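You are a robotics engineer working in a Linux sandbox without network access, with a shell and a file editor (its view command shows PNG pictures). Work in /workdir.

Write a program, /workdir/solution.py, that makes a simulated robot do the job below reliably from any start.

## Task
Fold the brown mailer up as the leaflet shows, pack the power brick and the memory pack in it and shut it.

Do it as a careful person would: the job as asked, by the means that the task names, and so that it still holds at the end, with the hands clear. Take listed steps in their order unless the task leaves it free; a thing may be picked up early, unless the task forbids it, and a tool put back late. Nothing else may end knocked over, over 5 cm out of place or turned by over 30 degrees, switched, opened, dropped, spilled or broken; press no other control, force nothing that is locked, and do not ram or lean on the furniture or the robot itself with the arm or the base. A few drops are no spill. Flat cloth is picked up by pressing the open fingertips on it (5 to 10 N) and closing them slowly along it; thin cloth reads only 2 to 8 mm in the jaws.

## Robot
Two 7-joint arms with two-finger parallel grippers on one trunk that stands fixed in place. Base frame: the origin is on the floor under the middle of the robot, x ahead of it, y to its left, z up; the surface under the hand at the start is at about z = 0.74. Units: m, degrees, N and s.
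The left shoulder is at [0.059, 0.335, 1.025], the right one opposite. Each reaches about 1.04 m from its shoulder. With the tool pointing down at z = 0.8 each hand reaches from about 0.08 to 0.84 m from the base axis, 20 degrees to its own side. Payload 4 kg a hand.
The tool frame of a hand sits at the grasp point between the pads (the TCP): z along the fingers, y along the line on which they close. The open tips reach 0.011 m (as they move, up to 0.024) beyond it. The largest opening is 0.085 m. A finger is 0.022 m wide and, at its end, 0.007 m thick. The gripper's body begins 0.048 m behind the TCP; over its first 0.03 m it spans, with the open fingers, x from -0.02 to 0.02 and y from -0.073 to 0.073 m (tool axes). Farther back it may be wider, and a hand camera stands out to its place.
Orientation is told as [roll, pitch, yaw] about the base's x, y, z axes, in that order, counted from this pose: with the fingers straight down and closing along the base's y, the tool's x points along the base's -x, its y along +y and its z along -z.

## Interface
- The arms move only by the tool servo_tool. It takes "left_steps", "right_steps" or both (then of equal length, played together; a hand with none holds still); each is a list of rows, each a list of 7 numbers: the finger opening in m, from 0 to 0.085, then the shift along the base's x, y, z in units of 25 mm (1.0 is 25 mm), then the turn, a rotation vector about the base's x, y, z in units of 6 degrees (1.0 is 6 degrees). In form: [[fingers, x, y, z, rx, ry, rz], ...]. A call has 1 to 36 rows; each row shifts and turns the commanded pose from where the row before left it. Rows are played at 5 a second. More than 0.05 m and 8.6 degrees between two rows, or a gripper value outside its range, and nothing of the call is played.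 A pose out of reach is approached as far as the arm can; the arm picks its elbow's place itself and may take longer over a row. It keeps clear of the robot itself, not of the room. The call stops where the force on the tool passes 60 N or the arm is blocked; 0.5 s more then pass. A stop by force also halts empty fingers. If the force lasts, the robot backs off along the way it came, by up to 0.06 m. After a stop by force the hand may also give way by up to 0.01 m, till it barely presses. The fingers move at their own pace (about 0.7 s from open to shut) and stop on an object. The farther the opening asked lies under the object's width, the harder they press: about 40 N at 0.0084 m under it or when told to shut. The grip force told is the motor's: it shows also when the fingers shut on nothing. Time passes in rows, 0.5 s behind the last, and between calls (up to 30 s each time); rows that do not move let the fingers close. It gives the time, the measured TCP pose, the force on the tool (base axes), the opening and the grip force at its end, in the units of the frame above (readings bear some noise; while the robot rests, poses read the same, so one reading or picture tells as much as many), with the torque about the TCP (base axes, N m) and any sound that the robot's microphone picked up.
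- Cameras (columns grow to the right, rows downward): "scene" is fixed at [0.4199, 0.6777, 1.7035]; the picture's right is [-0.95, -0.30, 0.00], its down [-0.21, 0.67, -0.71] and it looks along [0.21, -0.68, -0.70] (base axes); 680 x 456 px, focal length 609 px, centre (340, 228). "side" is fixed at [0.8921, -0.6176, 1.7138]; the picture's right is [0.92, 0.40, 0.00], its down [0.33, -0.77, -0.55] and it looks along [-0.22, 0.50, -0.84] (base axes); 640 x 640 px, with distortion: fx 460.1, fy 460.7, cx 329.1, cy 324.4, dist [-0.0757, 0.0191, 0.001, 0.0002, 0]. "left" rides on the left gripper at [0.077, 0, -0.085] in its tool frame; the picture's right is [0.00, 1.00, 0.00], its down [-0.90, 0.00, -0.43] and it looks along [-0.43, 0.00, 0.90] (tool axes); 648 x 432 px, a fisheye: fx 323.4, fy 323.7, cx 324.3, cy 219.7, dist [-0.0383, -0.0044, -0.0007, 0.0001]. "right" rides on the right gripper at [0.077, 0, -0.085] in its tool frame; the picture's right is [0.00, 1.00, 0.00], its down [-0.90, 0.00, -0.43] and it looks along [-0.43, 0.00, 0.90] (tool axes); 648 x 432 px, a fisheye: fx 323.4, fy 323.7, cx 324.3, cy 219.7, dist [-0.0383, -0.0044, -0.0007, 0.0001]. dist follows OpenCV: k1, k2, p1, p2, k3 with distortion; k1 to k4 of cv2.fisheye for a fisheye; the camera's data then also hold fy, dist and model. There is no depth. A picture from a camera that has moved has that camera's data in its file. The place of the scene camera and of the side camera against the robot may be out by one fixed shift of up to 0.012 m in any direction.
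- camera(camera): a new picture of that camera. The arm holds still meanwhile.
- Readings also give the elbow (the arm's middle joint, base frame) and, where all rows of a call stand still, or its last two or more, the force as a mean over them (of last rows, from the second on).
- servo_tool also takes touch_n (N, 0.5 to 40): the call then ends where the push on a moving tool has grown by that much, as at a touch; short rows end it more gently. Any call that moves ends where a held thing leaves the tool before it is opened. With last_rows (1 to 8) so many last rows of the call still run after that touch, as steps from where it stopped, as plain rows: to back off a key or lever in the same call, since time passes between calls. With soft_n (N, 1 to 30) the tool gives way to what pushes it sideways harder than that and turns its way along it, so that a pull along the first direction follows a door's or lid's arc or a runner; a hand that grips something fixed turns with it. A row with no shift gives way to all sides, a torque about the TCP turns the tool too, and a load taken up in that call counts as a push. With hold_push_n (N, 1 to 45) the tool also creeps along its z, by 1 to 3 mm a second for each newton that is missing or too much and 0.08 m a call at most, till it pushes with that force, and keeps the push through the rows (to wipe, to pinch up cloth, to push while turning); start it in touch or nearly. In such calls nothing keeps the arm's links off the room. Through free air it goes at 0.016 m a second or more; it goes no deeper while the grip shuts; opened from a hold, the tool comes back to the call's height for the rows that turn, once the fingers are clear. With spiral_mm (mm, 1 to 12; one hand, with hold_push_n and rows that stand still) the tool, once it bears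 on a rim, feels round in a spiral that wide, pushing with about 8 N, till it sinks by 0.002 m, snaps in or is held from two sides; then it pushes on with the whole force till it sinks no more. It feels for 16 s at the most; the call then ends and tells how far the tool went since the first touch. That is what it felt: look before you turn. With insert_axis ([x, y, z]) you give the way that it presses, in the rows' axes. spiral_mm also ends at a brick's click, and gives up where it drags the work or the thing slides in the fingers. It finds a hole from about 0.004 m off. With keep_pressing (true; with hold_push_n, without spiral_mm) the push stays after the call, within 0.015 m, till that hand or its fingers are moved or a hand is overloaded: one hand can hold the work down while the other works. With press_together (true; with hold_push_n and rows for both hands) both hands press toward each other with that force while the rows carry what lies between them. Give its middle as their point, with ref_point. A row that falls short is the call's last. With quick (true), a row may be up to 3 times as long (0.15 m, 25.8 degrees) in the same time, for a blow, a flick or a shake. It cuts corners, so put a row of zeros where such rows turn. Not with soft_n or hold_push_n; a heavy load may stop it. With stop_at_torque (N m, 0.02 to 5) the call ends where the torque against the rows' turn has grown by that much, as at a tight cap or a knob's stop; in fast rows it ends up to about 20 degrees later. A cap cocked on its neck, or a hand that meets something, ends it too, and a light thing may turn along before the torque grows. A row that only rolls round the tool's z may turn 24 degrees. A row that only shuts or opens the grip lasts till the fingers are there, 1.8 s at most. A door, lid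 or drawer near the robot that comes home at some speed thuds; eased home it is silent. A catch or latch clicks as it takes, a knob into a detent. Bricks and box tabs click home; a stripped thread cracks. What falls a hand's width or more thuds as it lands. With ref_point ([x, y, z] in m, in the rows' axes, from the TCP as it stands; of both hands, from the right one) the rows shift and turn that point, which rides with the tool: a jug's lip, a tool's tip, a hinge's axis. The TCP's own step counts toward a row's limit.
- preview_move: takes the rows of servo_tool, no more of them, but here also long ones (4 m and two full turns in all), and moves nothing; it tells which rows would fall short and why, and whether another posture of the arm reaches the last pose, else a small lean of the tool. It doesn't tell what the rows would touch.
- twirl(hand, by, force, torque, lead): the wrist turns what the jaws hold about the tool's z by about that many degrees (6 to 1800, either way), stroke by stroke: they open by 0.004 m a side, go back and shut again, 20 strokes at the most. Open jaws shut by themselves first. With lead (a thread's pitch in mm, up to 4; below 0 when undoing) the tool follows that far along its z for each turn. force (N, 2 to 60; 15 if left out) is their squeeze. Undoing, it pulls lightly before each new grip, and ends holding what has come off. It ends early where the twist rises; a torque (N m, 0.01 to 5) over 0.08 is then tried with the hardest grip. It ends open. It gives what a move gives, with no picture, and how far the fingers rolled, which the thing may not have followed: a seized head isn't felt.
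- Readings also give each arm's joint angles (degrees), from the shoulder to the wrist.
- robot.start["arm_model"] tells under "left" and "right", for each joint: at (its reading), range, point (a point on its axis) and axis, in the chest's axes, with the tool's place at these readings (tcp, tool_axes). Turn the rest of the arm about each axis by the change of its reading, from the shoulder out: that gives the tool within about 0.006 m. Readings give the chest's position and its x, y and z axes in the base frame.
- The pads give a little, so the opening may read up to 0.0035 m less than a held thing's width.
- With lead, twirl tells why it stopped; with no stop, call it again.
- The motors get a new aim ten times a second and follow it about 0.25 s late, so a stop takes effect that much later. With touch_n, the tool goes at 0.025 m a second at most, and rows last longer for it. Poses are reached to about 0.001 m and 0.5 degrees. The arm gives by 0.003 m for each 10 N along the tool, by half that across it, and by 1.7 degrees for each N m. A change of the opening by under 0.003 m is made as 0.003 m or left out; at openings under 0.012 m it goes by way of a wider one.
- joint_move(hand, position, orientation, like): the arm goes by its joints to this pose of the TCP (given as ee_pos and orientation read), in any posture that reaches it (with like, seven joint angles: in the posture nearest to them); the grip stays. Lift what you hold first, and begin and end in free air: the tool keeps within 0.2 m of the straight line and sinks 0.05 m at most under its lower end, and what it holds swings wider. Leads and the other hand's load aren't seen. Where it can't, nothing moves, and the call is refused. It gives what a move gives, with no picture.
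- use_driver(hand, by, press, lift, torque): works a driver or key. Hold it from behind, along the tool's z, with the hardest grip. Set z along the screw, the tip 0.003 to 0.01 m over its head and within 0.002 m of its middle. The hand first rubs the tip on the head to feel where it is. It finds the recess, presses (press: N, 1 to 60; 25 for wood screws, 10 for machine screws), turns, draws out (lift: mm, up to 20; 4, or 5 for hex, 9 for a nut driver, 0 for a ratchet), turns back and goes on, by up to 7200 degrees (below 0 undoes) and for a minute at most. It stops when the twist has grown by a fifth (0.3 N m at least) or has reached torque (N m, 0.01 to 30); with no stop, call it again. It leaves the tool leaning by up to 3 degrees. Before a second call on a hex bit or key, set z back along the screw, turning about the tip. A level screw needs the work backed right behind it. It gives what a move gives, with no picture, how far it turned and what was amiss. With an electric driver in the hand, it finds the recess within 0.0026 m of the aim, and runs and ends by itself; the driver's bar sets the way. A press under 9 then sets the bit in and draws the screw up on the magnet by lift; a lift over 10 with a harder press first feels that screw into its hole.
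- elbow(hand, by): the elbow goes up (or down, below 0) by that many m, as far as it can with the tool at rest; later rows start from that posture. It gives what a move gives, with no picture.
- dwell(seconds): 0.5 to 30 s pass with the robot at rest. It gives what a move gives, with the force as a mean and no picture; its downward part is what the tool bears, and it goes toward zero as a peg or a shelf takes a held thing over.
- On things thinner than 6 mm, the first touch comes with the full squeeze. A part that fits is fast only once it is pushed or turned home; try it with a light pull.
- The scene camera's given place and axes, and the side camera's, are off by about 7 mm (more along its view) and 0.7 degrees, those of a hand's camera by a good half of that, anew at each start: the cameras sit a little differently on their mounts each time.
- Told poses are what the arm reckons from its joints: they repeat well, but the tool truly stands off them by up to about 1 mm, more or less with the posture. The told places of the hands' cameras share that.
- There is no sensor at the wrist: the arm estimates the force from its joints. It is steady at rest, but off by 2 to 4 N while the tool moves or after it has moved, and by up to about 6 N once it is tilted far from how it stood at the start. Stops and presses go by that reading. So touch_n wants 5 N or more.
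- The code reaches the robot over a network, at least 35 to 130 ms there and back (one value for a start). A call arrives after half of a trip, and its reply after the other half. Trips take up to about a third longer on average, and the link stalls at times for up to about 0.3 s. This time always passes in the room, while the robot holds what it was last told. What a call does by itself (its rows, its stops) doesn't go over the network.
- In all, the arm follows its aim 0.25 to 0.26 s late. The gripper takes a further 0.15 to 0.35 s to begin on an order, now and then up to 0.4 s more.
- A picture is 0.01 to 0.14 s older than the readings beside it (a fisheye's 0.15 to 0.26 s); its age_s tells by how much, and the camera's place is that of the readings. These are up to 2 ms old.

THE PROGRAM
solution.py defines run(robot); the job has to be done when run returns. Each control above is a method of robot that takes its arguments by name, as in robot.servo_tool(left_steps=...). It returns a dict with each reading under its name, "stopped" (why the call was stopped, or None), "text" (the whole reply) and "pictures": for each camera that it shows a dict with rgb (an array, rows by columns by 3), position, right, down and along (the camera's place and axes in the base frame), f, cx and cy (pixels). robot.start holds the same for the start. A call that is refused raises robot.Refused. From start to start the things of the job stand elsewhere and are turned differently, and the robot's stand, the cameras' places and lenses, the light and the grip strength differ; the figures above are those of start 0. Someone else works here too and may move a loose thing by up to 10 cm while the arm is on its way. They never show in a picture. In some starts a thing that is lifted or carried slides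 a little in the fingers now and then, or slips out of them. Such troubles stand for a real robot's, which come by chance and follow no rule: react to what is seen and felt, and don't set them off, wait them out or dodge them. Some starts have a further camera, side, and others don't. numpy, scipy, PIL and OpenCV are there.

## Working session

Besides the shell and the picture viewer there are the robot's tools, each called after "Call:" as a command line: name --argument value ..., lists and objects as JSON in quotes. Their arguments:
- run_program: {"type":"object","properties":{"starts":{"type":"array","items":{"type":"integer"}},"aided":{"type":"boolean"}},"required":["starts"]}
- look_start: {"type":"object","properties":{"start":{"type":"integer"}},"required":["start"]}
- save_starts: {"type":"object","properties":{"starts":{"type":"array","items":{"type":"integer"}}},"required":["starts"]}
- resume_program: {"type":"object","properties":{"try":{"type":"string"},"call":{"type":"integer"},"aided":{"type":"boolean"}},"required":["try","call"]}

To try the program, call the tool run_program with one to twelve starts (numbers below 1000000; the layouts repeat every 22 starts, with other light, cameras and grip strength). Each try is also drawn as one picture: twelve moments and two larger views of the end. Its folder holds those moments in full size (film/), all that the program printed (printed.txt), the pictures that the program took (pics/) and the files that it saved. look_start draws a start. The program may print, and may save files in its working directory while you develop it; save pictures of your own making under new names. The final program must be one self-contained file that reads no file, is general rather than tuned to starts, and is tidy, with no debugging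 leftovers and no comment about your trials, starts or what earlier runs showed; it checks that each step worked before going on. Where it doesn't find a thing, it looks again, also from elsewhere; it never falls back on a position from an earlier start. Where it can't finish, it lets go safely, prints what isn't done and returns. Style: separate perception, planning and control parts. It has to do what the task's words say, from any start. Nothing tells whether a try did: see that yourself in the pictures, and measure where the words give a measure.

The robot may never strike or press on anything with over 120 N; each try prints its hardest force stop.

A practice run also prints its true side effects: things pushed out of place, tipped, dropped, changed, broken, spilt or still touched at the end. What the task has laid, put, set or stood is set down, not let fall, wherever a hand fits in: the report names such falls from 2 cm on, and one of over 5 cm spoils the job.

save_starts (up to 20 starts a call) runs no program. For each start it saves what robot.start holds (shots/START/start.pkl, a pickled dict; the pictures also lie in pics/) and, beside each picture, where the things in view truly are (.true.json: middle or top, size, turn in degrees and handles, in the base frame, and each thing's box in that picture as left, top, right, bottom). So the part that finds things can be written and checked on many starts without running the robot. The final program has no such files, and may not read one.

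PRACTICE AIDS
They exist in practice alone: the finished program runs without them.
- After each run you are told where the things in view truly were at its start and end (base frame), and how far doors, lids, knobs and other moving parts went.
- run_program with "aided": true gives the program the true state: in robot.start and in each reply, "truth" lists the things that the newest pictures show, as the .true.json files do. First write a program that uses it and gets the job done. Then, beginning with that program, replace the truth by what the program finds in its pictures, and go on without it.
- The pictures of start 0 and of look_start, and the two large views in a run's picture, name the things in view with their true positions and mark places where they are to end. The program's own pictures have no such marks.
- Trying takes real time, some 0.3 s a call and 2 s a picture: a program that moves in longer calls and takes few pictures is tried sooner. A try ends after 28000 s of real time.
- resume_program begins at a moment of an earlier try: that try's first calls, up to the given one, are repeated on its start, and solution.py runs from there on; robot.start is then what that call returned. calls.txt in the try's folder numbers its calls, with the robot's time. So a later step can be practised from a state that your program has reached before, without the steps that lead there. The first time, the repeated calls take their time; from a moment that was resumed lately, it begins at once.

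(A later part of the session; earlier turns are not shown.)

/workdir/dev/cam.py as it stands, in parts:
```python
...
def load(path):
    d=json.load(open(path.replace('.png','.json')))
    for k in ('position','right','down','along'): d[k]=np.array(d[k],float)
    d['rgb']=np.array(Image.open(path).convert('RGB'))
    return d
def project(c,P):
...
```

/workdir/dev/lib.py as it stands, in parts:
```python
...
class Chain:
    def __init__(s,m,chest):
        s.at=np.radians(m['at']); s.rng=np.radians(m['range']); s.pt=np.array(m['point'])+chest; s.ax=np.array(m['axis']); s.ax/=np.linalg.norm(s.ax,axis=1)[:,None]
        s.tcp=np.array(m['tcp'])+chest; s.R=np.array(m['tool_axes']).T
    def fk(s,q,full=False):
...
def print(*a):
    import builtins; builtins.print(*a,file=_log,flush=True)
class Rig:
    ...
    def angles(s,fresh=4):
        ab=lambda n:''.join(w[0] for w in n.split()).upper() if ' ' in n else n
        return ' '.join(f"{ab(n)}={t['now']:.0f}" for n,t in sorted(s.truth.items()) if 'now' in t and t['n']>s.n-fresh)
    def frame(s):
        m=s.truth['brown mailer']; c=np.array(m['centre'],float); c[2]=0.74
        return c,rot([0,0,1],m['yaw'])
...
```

View /workdir/view/top_all0.png

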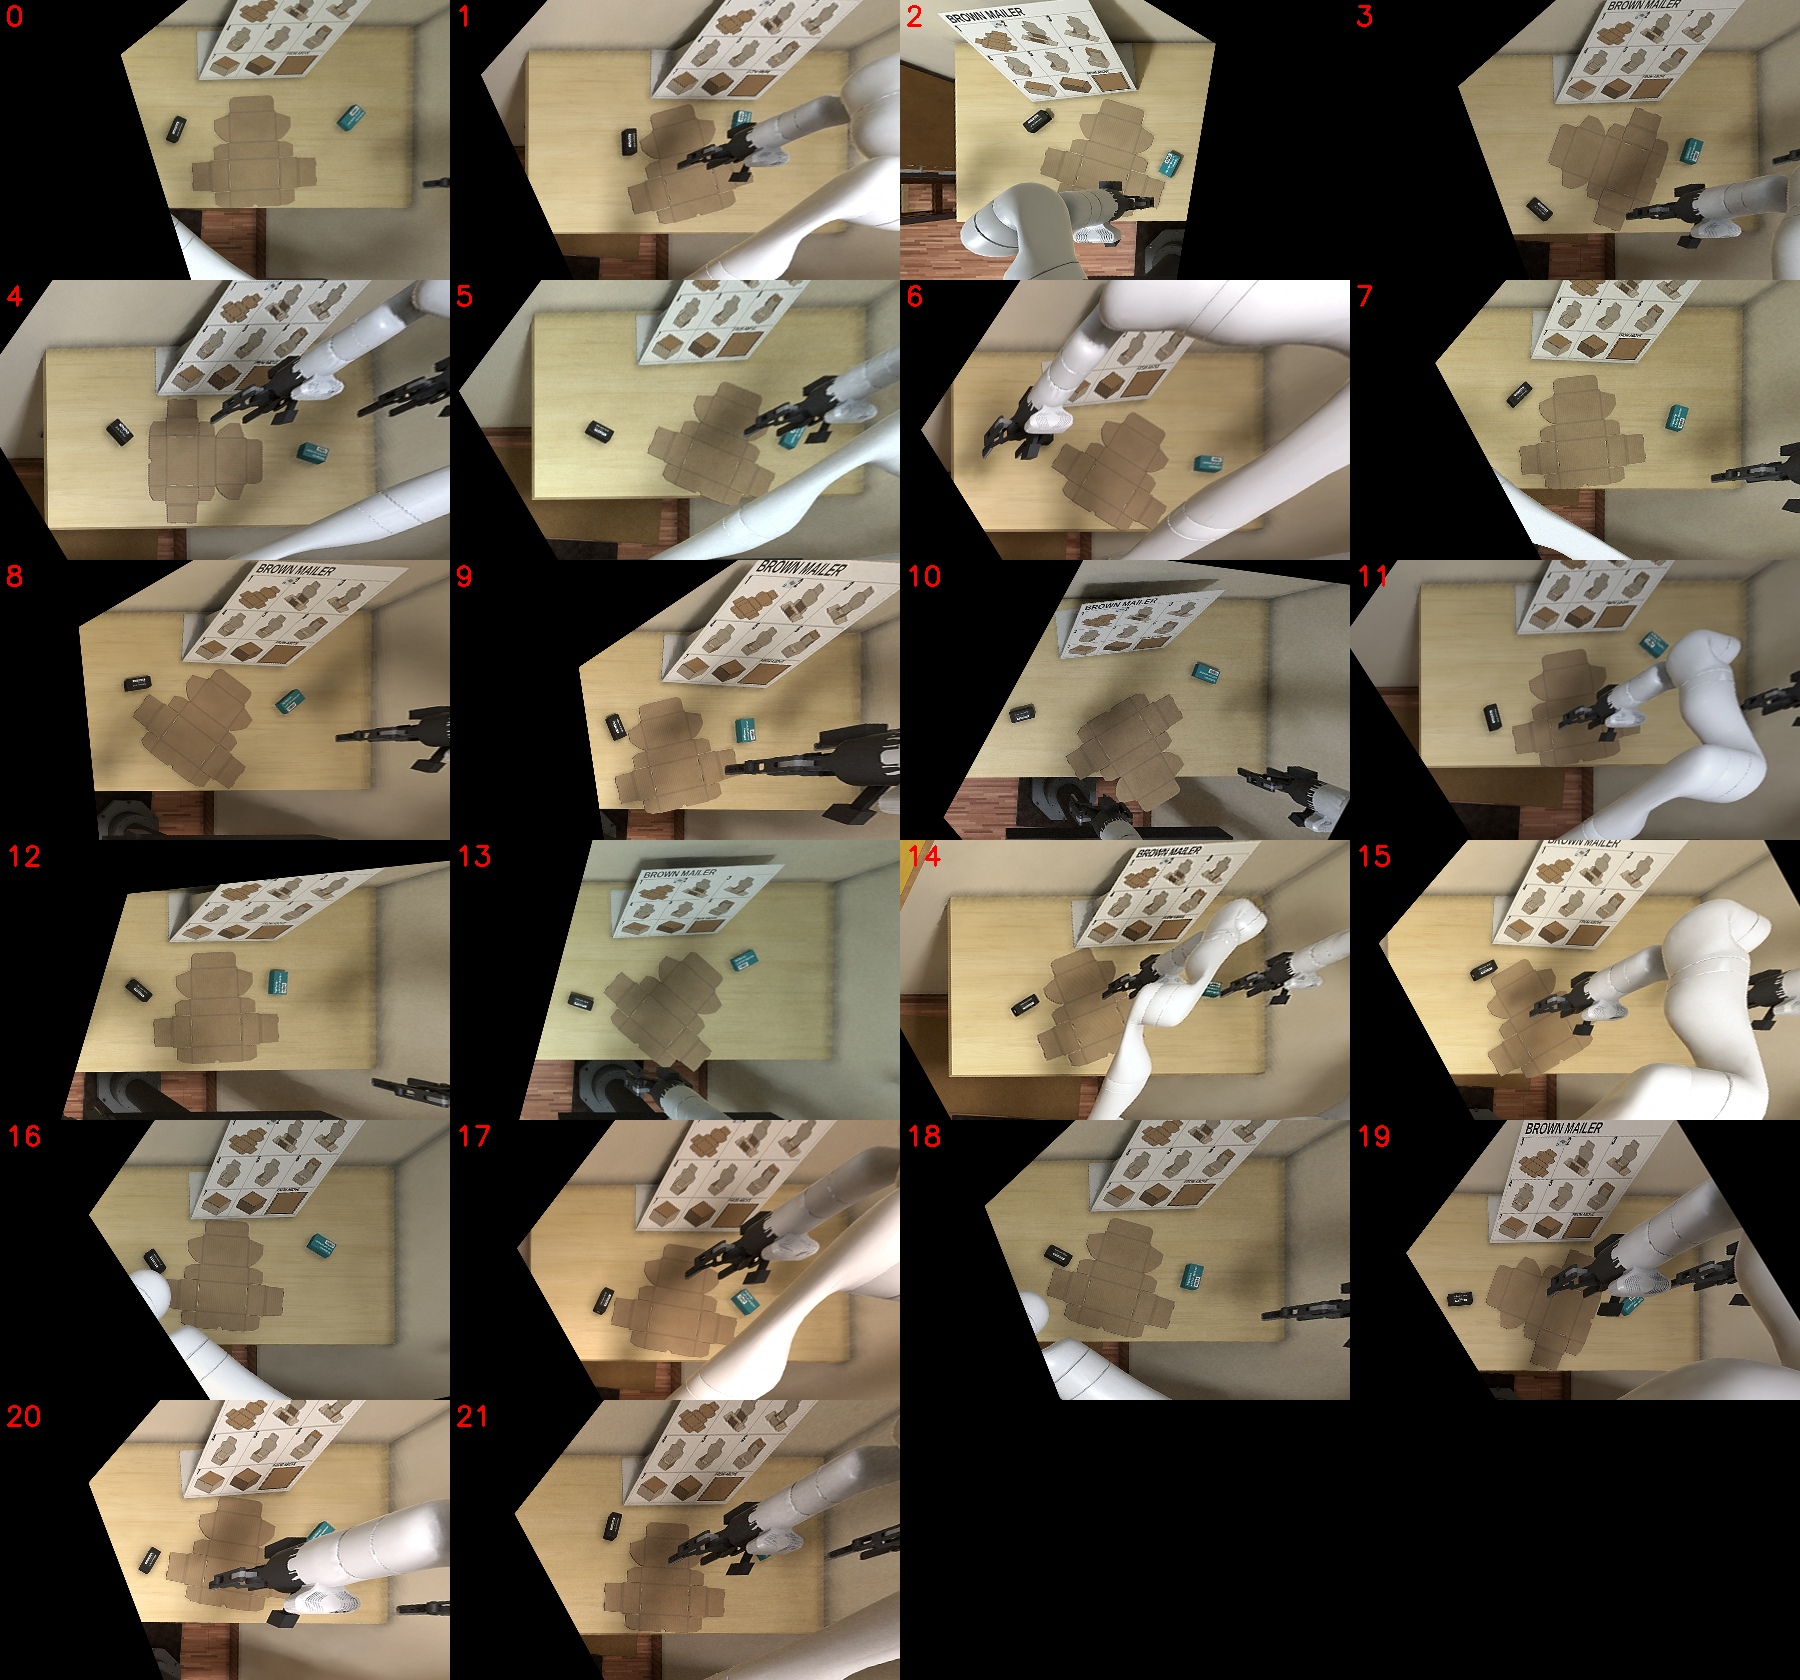

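```bash
cd /workdir; cat dev/summ.py; python3 - <<'E'
import json,pickle,numpy as np
for s in range(24):
    T={}
    for c in ('scene','side','left','right'):
        try: d=json.load(open(f'/workdir/shots/{s}/pics/000_{c}.true.json'))
        except: continue
        for t in (d['things'] if 'things' in d else list(d.values())[0]): T[t['name']]=t
    S=pickle.load(open(f'/workdir/shots/{s}/start.pkl','rb'))
    f=lambda n:(f"{T[n]['centre'][0]:.3f} {T[n]['centre'][1]:6.3f} {T[n]['yaw']:5.0f}" if n in T else '   -')
    print(f"{s:2d} M {f('brown mailer')} z{T['brown mailer']['centre'][2]} | B {f('power brick')} | P {f('memory pack')} | side {'side' in S['pictures']} chest {np.round(S['chest position'],3)} L {np.round(S['left_ee_pos'],2)} R {np.round(S['right_ee_pos'],2)} scene {np.round(S['pictures']['scene']['position'],2)}", [n for n in T if not n.startswith('brown') and n not in('power brick','memory pack')])
E
```

```text
import json,glob,pickle,numpy as np
for s in range(40):
    th={}
    for f in glob.glob(f'shots/{s}/pics/*.true.json'):
        for t in json.load(open(f))['things']: th[t['name']]=t
    st=pickle.load(open(f'shots/{s}/start.pkl','rb'))
    m=th['brown mailer']
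    print(s, m['centre'],m['size'],m['yaw'],'| brick',th['power brick']['centre'],th['power brick']['size'],th['power brick']['yaw'],'| mem',th['memory pack']['centre'],th['memory pack']['size'],th['memory pack']['yaw'], [k for k in th if 'mailer' not in k and k not in('power brick','memory pack')], list(st['pictures']))
 0 M 0.594 -0.115   -87 z0.741 | B 0.768  0.203   158 | P 0.815 -0.488   138 | side True chest [0.    0.    1.025] L [0.46 0.59 1.02] R [ 0.51 -0.41  1.03] scene [0.42 0.68 1.7 ] []
 1 M 0.550 -0.066   -75 z0.741 | B 0.713  0.189  -178 | P 0.787 -0.255   170 | side True chest [-0.    -0.     1.025] L [0.51 0.2  0.99] R [ 0.29 -0.59  1.04] scene [0.1  1.17 1.81] []
 2 M 0.588  0.089  -107 z0.741 | B 0.812  0.339   128 | P 0.640 -0.186   153 | side True chest [0.    0.    1.025] L [0.36 0.7  1.02] R [ 0.52 -0.17  1.02] scene [ 0.56 -0.46  1.6 ] []
 3 M 0.614 -0.220   -21 z0.741 | B 0.456  0.141    47 | P 0.679 -0.468   -20 | side True chest [-0.     0.     1.025] L [0.38 0.01 1.05] R [ 0.53 -0.43  1.03] scene [0.26 0.72 1.74] []
 4 M 0.569  0.202   179 z0.741 | B 0.679  0.453    41 | P 0.586 -0.292    71 | side True chest [0.    0.    1.025] L [0.51 0.36 1.02] R [ 0.54 -0.08  1.01] scene [-0.08  1.31  1.77] []
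 5 M 0.536 -0.106  -113 z0.741 | B 0.656  0.335  -118 | P 0.634 -0.407   152 | side True chest [ 0.    -0.     1.025] L [0.45 0.09 1.06] R [ 0.47 -0.28  1.07] scene [-0.07  1.11  1.87] []
 6 M 0.483  0.045  -122 z0.741 | B 0.698  0.312   180 | P 0.569 -0.351    84 | side True chest [-0.    -0.     1.025] L [0.39 0.67 1.02] R [ 0.43 -0.16  1.07] scene [-0.12  1.07  1.63] []
 7 M 0.597 -0.017   -84 z0.741 | B 0.829  0.240   134 | P 0.737 -0.381   -16 | side True chest [0.    0.    1.025] L [0.42 0.64 1.02] R [ 0.43 -0.16  1.08] scene [0.3  0.67 1.69] []
 8 M 0.560  0.138  -127 z0.741 | B 0.789  0.353    98 | P 0.716 -0.258   -50 | side True chest [-0.    -0.     1.025] L [0.27 0.61 1.08] R [ 0.53 -0.11  1.01] scene [0.45 0.87 1.6 ] []
 9 M 0.446 -0.004   -76 z0.741 | B 0.637  0.251  -157 | P 0.629 -0.267     5 | side True chest [ 0.    -0.     1.025] L [0.43 0.16 1.06] R [ 0.51 -0.2   0.98] scene [0.38 0.69 1.42] []
10 M 0.574 -0.013   121 z0.741 | B 0.668  0.404   -75 | P 0.831 -0.333    69 | side True chest [-0.    -0.     1.025] L [0.48 0.25 1.02] R [ 0.54 -0.28  0.98] scene [0.86 0.54 1.68] []
11 M 0.599  0.021   -81 z0.741 | B 0.644  0.355  -165 | P 0.923 -0.275  -131 | side True chest [ 0.    -0.     1.025] L [0.48 0.25 1.02] R [ 0.5  -0.22  1.06] scene [0.   1.1  2.02] []
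12 M 0.523  0.040   -88 z0.741 | B 0.686  0.352  -131 | P 0.709 -0.197    -4 | side True chest [-0.    -0.     1.025] L [0.37 0.68 1.04] R [ 0.44 -0.13  1.05] scene [0.69 0.87 1.61] []
13 M 0.566  0.066  -131 z0.741 | B 0.646  0.382  -108 | P 0.813 -0.275   -63 | side True chest [0.    0.    1.025] L [0.47 0.27 1.05] R [ 0.33 -0.55  1.04] scene [0.73 0.59 1.68] []
14 M 0.557  0.087   -69 z0.741 | B 0.634  0.390   -59 | P 0.699 -0.349    80 | side True chest [0.    0.    1.025] L [0.53 0.25 1.  ] R [ 0.53 -0.14  1.01] scene [-0.22  1.48  2.26] []
15 M 0.519  0.091   -60 z0.741 | B 0.772  0.350   -64 | P 0.740 -0.161   113 | side True chest [-0.     0.     1.025] L [0.49 0.31 1.02] R [ 0.51 -0.18  0.99] scene [0.21 0.91 1.7 ] []
16 M 0.599  0.003   -94 z0.741 | B 0.735  0.278  -146 | P 0.802 -0.390    58 | side True chest [-0.    -0.     1.025] L [0.32 0.56 1.07] R [ 0.3  -0.58  1.03] scene [0.21 0.66 1.68] []
17 M 0.517  0.004  -100 z0.741 | B 0.593  0.294   -24 | P 0.592 -0.272  -140 | side True chest [0.    0.    1.025] L [0.51 0.18 1.01] R [ 0.51 -0.18  0.97] scene [0.09 0.84 1.58] []
18 M 0.581  0.081  -106 z0.741 | B 0.745  0.293  -119 | P 0.661 -0.227   -15 | side True chest [0.    0.    1.025] L [0.37 0.69 0.99] R [ 0.44 -0.13  1.04] scene [0.31 0.81 1.62] []
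19 M 0.557  0.024   -20 z0.741 | B 0.594  0.449   -85 | P 0.584 -0.245   134 | side True chest [-0.    -0.     1.025] L [0.48 0.25 1.05] R [ 0.53 -0.12  1.  ] scene [0.25 0.63 1.52] []
20 M 0.601 -0.011   -99 z0.741 | B 0.654  0.311   150 | P 0.761 -0.362   -40 | side True chest [-0.     0.     1.025] L [0.49 0.24 1.06] R [ 0.43 -0.16  1.08] scene [0.4  0.6  1.47] []
21 M 0.496  0.019   -93 z0.741 | B 0.784  0.239   166 | P 0.706 -0.375    33 | side True chest [0.    0.    1.025] L [0.49 0.23 1.01] R [ 0.5  -0.21  1.02] scene [0.16 0.87 1.56] []
22 M 0.594 -0.115   -87 z0.741 | B 0.768  0.203   158 | P 0.815 -0.488   138 | side True chest [-0.     0.     1.025] L [0.46 0.59 1.03] R [ 0.26 -0.61  1.03] scene [ 0.17 -0.59  1.79] []
23 M 0.550 -0.066   -75 z0.741 | B 0.713  0.189  -178 | P 0.787 -0.255   170 | side True chest [ 0.    -0.     1.025] L [0.53 0.13 1.01] R [ 0.29 -0.59  1.01] scene [-0.07  1.08  1.82] []
```

```bash
cd /workdir; python3 - <<'E'
import json,pickle,numpy as np
from PIL import Image
M=Image.new('RGB',(1920,1100))
for i,(s,c) in enumerate(((9,'side'),(10,'side'),(13,'side'),(10,'scene'),(13,'scene'),(9,'left'))):
    M.paste(Image.open(f'shots/{s}/pics/000_{c}.png'),((i%3)*640,(i//3)*640))
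M.save('view/a.png')
S=pickle.load(open('shots/0/start.pkl','rb'))
for h in ('left','right'):
    m=S['arm_model'][h]; print(h,m['range'],np.round(m['point'],3).tolist(),np.round(m['axis'],2).tolist())
E
```

```text
left [[-175.0, 175.0], [-126.0, 126.0], [-175.0, 175.0], [2.0, 145.0], [-175.0, 175.0], [-117.0, 117.0], [-175.0, 175.0]] [[0.06, 0.33, -0.128], [0.059, 0.335, 0.0], [0.144, 0.362, 0.191], [0.235, 0.377, 0.38], [0.383, 0.515, 0.331], [0.456, 0.588, 0.306], [0.456, 0.588, 0.139]] [[0.0, 0.0, -1.0], [-0.23, 0.97, 0.0], [0.41, 0.1, 0.91], [-0.65, 0.73, 0.22], [0.69, 0.68, -0.23], [-0.7, 0.71, 0.0], [-0.0, 0.0, -1.0]]
right [[-175.0, 175.0], [-126.0, 126.0], [-175.0, 175.0], [2.0, 145.0], [-175.0, 175.0], [-117.0, 117.0], [-175.0, 175.0]] [[0.06, -0.33, -0.128], [0.062, -0.335, 0.0], [0.158, -0.292, 0.182], [0.255, -0.24, 0.362], [0.427, -0.353, 0.33], [0.513, -0.413, 0.316], [0.513, -0.413, 0.148]] [[0.0, 0.0, 1.0], [-0.46, 0.89, 0.0], [-0.44, -0.23, -0.87], [0.46, 0.77, -0.44], [-0.81, 0.57, 0.14], [0.57, 0.82, 0.0], [-0.0, 0.0, 1.0]]
```

View /workdir/view/a.png

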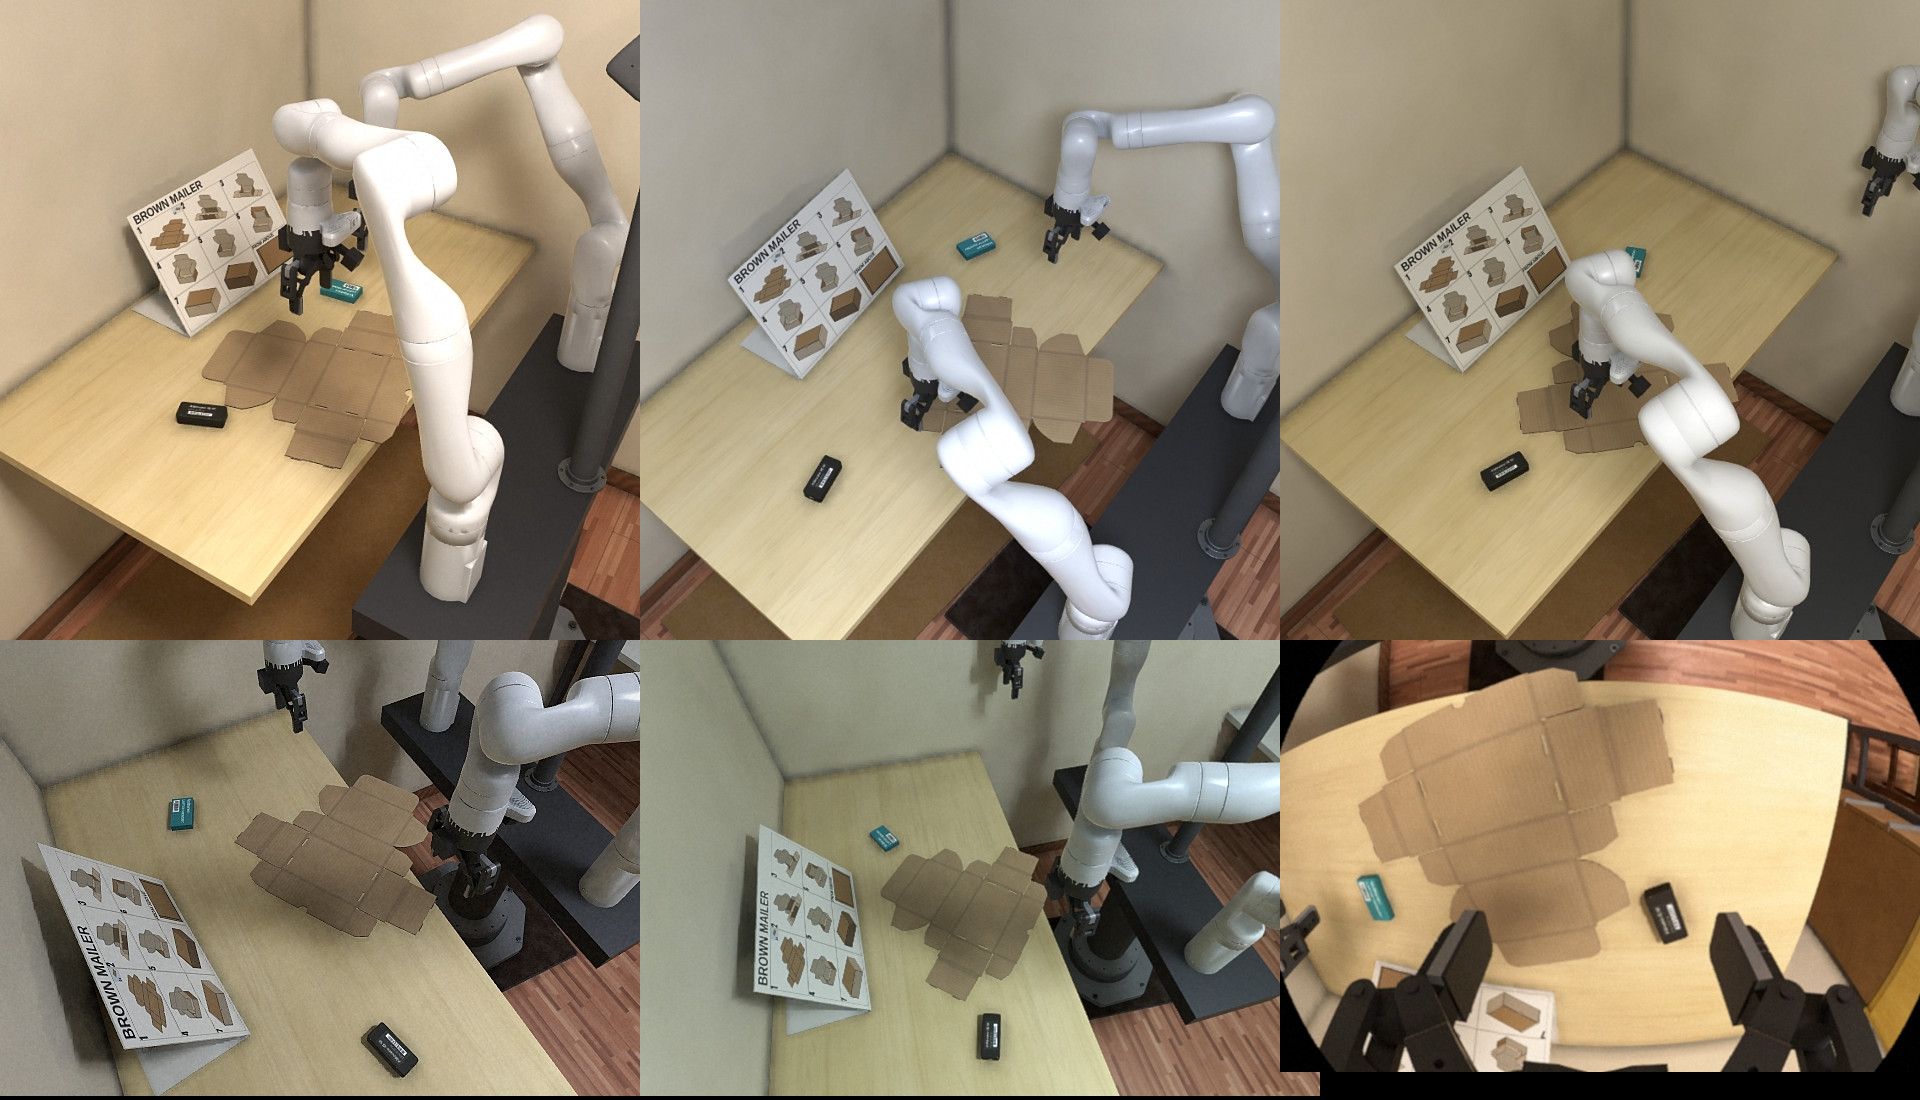

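```bash
cd /workdir; python3 - <<'E'
import sys; sys.path.insert(0,'dev')
import cam,numpy as np
from scipy.optimize import least_squares
a=cam.load('shots/10/pics/000_side.png'); b=cam.load('shots/10/pics/000_scene.png')
for n,u,v in (('corner',(582,345),(381,70)),('post',(578,537),(543,141))):
    r=least_squares(lambda P:np.r_[cam.project(a,P)-u,cam.project(b,P)-v],[0.1,-0.2,0.8]); print(n,r.x.round(3),r.fun.round(1))
def onplane(c,uv,z): return least_squares(lambda p:cam.project(c,[p[0],p[1],z])-uv,[0.2,0]).x.round(3)
print(onplane(b,(597,326),.74),onplane(a,(430,600),.74))
c=cam.load('shots/9/pics/000_side.png'); print(onplane(c,(352,606),.74),onplane(c,(557,314),.74),onplane(c,(582,475),.74),onplane(c,(252,590),.74),onplane(c,(533,243),.74),onplane(c,(190,337),.74))
E
```

```text
corner [ 0.174 -0.464  0.698] [-0.3  0.9 -0.6 -1. ]
post [-0.052  0.004  0.716] [-1.6  2.5 -1.8 -3.5]
[0.224 0.477] [0.114 0.302]
[0.162 0.462] [ 0.156 -0.456] [-0.057  0.001] [0.313 0.523] [ 0.318 -0.727] [0.823 0.07 ]
```

```bash
mkdir -p /workdir/parts; cd /workdir/parts; cat > 0_geometry.py <<'E'
"""Fold the brown mailer, pack the power brick and the memory pack in it and shut it.

Lengths are in millimetres and angles in degrees.  The mailer's own frame has its origin under
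the middle of the bottom panel, X along the long side and Y toward the lid.

Parts: geometry (what hands and mailer look like), perception (where things are), planning
(which paths to take), control (playing them on the robot) and the job that ties them together.
"""
import re
from typing import NamedTuple

import cv2
import numpy as np
from scipy import ndimage
from scipy.spatial.transform import Rotation


# ======================================================================================
# Geometry
# ======================================================================================

TABLE_TOP = 740.0
CARD = 2.8
HANDS = ("left", "right")
SIDE = {"left": -1, "right": 1}
OTHER = {"left": "right", "right": "left"}
UP = np.array([0.0, 0.0, 1.0])
TOOL_DOWN = np.diag([-1.0, 1.0, -1.0])


class Trouble(Exception):
    """A step did not go as planned."""


def sin(degrees):
    return np.sin(np.radians(degrees))


def cos(degrees):
    return np.cos(np.radians(degrees))


def wrap(degrees, about=0.0):
    return (degrees - about + 180.0) % 360.0 - 180.0 + about


def bearing(vector):
    return np.degrees(np.arctan2(vector[1], vector[0]))


def rotation(vector):
    """The rotation matrix of a rotation vector given in degrees."""
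    return cv2.Rodrigues(np.radians(np.asarray(vector, float)))[0]


def rotation_between(start, end):
    return Rotation.from_matrix(end @ start.T).as_rotvec(degrees=True)


def fingertip_reach(opening):
    """How far the fingertips stand beyond the tool centre point at this opening."""
    return np.sqrt(57.5 ** 2 - (opening / 2 - 5.7) ** 2) - 33.0


class Pose(NamedTuple):
    """A hand: tool centre point, attitude and jaw opening, in the base frame."""

    point: np.ndarray
    attitude: np.ndarray
    opening: float = 0.0

    def shifted(self, vector):
        return self._replace(point=self.point + vector)

    def raised(self, height):
        return self.shifted(height * UP)

    def backed(self, distance):
        return self.shifted(-distance * self.attitude[:, 2])

    def opened(self, opening):
        return self._replace(opening=opening)


class Frame:
    """A place on the table top."""

    def __init__(self, x, y, yaw):
        self.x, self.y, self.yaw = float(x), float(y), float(yaw)
        self.origin = np.array([self.x, self.y, TABLE_TOP])
        self.axes = rotation(UP * self.yaw)

    def point(self, local):
        return self.origin + self.vector(local)

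    def vector(self, local):
        return np.asarray(local, float) @ self.axes.T

    def local(self, point):
        return (np.asarray(point, float) - self.origin) @ self.axes

    def toward(self, goal, part):
        return Frame(self.x + (goal.x - self.x) * part, self.y + (goal.y - self.y) * part,
                     self.yaw + wrap(goal.yaw - self.yaw) * part)

    def distance(self, other):
        return np.hypot(self.x - other.x, self.y - other.y)

    def attitude(self, heading, lean=0.0, toward=None):
        """Fingers down, the camera on the side of `heading`, the wrist leaning `toward`."""
        toward = heading if toward is None else toward
        tilt = rotation([-sin(toward) * lean, cos(toward) * lean, 0])
        return self.axes @ tilt @ rotation(UP * (heading + 180)) @ TOOL_DOWN

    def tip(self, local, attitude, opening=0.0, edge=0.0):
        """The pose that puts the fingertips' middle, or a point `edge` beside it, on `local`."""
        offset = attitude @ [edge, 0, fingertip_reach(opening)]
        return Pose(self.point(local) - offset, attitude, opening)


BASE = Frame(0, 0, 0)


def outward(hand, angle=0.0):
    """A direction in the mailer's frame, given for the right hand and mirrored for the left."""
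    return 90 + SIDE[hand] * (angle - 90)


class Panel(NamedTuple):
    parent: str
    hinge: tuple
    axis: tuple
    outline: np.ndarray


def blank_panels():
    """The panels of the flat blank, each hinged on its parent; folding up counts positive."""
    def symmetric(half):
        return half + [(-x, y) for x, y in half[::-1]]

    corner = [(62 + 25 * cos(a), 285.5 + 25 * sin(a)) for a in (0, 22.5, 45, 67.5, 90)]
    ear = [(100, 64.5), (154, 64.5), (158.2, 70), (158.2, 112.5), (133.7, 126), (100, 128.5)]
    wing = [(92.2, 131.5), (112, 138), (122, 144.5), (132, 154), (141.7, 168), (151, 182),
            (151, 220), (92.2, 241.5)]
    front = [(0, -119.4), (7, -122.3), (10, -129.4), (100, -129.4), (100, -61.4)]
    panels = {
        "bottom": (None, (0, 0), (1, 0), symmetric([(103.3, -61.4), (103.3, 61.4)])),
        "front": ("bottom", (0, -61.4), (-1, 0), symmetric(front)[:-1]),
        "back": ("bottom", (0, 61.4), (1, 0), symmetric([(100, 61.4), (100, 129.5)])),
        "lid": ("back", (0, 129.5), (1, 0), symmetric([(92.2, 129.5), (92.2, 249)])),
        "flap": ("lid", (0, 249), (1, 0), symmetric([(87, 249)] + corner)),
    }
    for hand, side in SIDE.items():
        for name, parent, hinge, outline in (
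            ("front ear", "front", 100, [(x, -y) for x, y in ear]),
            ("back ear", "back", 100, ear),
            ("wing", "lid", 92.2, wing),
            ("outer", "bottom", 103.3, [(103.3, -63), (171.3, -63), (171.3, 63), (103.3, 63)]),
            ("top", f"{hand} outer", 171.3,
             [(171.3, -59.6), (178.3, -59.6), (178.3, 59.6), (171.3, 59.6)]),
            ("inner", f"{hand} top", 178.3,
             [(178.3, -59.6), (245.3, -56.6), (245.3, 56.6), (178.3, 59.6)]),
        ):
            panels[f"{hand} {name}"] = (parent, (side * hinge, 0), (0, -side),
                                        [(side * x, y) for x, y in outline])
    return {name: Panel(parent, hinge, axis, np.array(outline, float))
            for name, (parent, hinge, axis, outline) in panels.items()}


PANELS = blank_panels()


def placement(panel, angles):
    """Rotation and shift that take a panel's middle plane from the flat blank to its place."""
    parent, hinge, axis, _ = PANELS[panel]
    if parent is None:
        return np.eye(3), UP * CARD / 2
    turn, shift = placement(parent, angles)
    fold, pivot = rotation(np.r_[axis, 0] * angles.get(panel, 0.0)), np.r_[hinge, 0]
    return turn @ fold, turn @ (pivot - fold @ pivot) + shift


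def on_panel(panel, angles, x, y, z=0.0):
    turn, shift = placement(panel, angles)
    return turn @ [x, y, z] + shift


def outer_face(panel, angles, x, y):
    """A point on the side of a panel that lay on the table, and that side's normal."""
    turn, shift = placement(panel, angles)
    return turn @ [x, y, -CARD / 2] + shift, -turn[:, 2]


class Mailer(NamedTuple):
    """Where the mailer lies and how far each panel is folded."""

    frame: Frame
    angles: dict

    def angle(self, panel):
        return self.angles.get(panel, 0.0)

    def folded(self, angles):
        return Mailer(self.frame, {**self.angles, **angles})

    def at(self, frame):
        return Mailer(frame, self.angles)

    def outlines(self):
        """Each panel's outline in the base frame."""
        outlines = {}
        for name, panel in PANELS.items():
            turn, shift = placement(name, self.angles)
            outlines[name] = self.frame.point(panel.outline @ turn[:, :2].T + shift)
        return outlines


class Item(NamedTuple):
    name: str
    length: float
    width: float
    height: float

    def corners(self, frame, z=0.0):
        return frame.point([(x * self.length / 2, y * self.width / 2, z)
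                            for x, y in ((1, 1), (-1, 1), (-1, -1), (1, -1))])


BRICK = Item("power brick", 96, 42, 24)
MEMORY = Item("memory pack", 90, 52, 18)
ITEMS = (MEMORY, BRICK)


class Table(NamedTuple):
    """The free part of the table top: from its front edge to the leaflet, and end to end."""

    front: float
    back: float
    right: float
    left: float


CAMERA_PLACE = np.array([77.0, 0.0, -85.0])
SHOULDER = {hand: np.array([59.0, -335.0 * SIDE[hand], 1025.0]) for hand in HANDS}
WRIST_BEHIND = 286.0


def wrist_from_shoulder(hand, pose):
    return pose.backed(WRIST_BEHIND).point - SHOULDER[hand]


class Arm:
    """Kinematics of one arm, for many postures at once."""

    def __init__(self, model, chest, chest_axes):
        self.zero = np.array(model["at"], float)
        self.limits = np.array(model["range"], float)
        self.points = 1000 * (np.array(model["point"]) @ chest_axes + chest)
        self.axes = np.array(model["axis"]) @ chest_axes
        self.axes /= np.linalg.norm(self.axes, axis=1, keepdims=True)
        self.cross = np.cross(np.eye(3), self.axes[:, None])
        self.tool = 1000 * (np.array(model["tcp"]) @ chest_axes + chest)
        self.attitude = (np.array(model["tool_axes"]) @ chest_axes).T

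    def forward(self, postures):
        """Tool points, tool attitudes, joint points and joint axes."""
        change = (postures - self.zero)[:, :, None, None]
        turns = np.eye(3) + sin(change) * self.cross + (1 - cos(change)) * (self.cross @ self.cross)
        turn, shift = np.tile(np.eye(3), (len(postures), 1, 1)), np.zeros((len(postures), 3))
        points, axes = [], []
        for joint, (point, axis) in enumerate(zip(self.points, self.axes)):
            points.append(turn @ point + shift)
            axes.append(turn @ axis)
            turn = turn @ turns[:, joint]
            shift = points[-1] - turn @ point
        return (turn @ self.tool + shift, turn @ self.attitude,
                np.stack(points, 1), np.stack(axes, 1))

    def linearised(self, postures, pose):
        """Jacobians, what is missing to `pose` (a radian counts 300 mm), and joint points."""
        tool, attitude, points, axes = self.forward(postures)
        twist = Rotation.from_matrix(pose.attitude @ attitude.transpose(0, 2, 1)).as_rotvec()
        jacobian = np.concatenate([np.cross(axes, tool[:, None] - points), 300 * axes], 2)
        return jacobian.transpose(0, 2, 1), np.c_[pose.point - tool, 300 * twist], points

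    def follow(self, postures, pose, rounds=3):
        """The least joint motion to `pose`, as the servo takes it; also the miss and the joints."""
        for _ in range(rounds):
            jacobian, missing, _ = self.linearised(postures, pose)
            square = jacobian @ jacobian.transpose(0, 2, 1) + 100 * np.eye(6)
            step = jacobian.transpose(0, 2, 1) @ np.linalg.solve(square, missing[..., None])
            step = np.degrees(step[..., 0])
            step /= np.maximum(1, np.abs(step).max(1, keepdims=True) / 20)
            postures = np.clip(postures + step, *self.limits.T)
        _, missing, points = self.linearised(postures, pose)
        return postures, np.linalg.norm(missing, axis=1), points

    def swivels(self, posture, pose, steps=9):
        """The postures that reach `pose` with the elbow swung to either side, in order."""
        middle = self.follow(np.array([posture], float), pose, 40)[0]
        chains, ends, ways = [middle], np.repeat(middle, 2, 0), None
        for _ in range(steps):
            idle = np.linalg.svd(self.linearised(ends, pose)[0])[2][:, -1]
            ways = idle[:1] * [[1], [-1]] if ways is None else ways
            ways = idle * np.sign(np.sum(idle * ways, 1, keepdims=True))
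            ends = self.follow(ends + 18 * ways, pose, 4)[0]
            chains = [ends[:1]] + chains + [ends[1:]]
        return np.vstack(chains)
E
cat /workdir/runs/049_start0/printed.txt | head; grep -n "stopped" /workdir/runs/049_start0/calls.txt | head -3; python3 - <<'E'
import pickle
S=pickle.load(open('/workdir/shots/0/start.pkl','rb')); print(list(S)); print({k:v for k,v in S['pictures']['left'].items() if k!='rgb'})
E
```

```text
['stopped', 'text', 't', 'left_ee_pos', 'left_orientation', 'left_contact_force', 'left_torque', 'left_gripper_width', 'left_gripper_force', 'left_joint angles', 'left_elbow', 'right_ee_pos', 'right_orientation', 'right_contact_force', 'right_torque', 'right_gripper_width', 'right_gripper_force', 'right_joint angles', 'right_elbow', 'chest position', 'chest axes', 'pictures', 'arm_model']
{'position': array([0.3792, 0.5882, 1.1061]), 'right': array([ 4.e-04,  1.e+00, -2.e-04]), 'down': array([ 9.028e-01, -3.000e-04,  4.302e-01]), 'along': array([ 4.302e-01, -4.000e-04, -9.028e-01]), 'f': 323.4, 'cx': 324.3, 'cy': 219.7, 'fy': 323.7, 'dist': array([-0.0383, -0.0044, -0.0007,  0.0001]), 'model': 'fisheye', 'age_s': 0.208}
```

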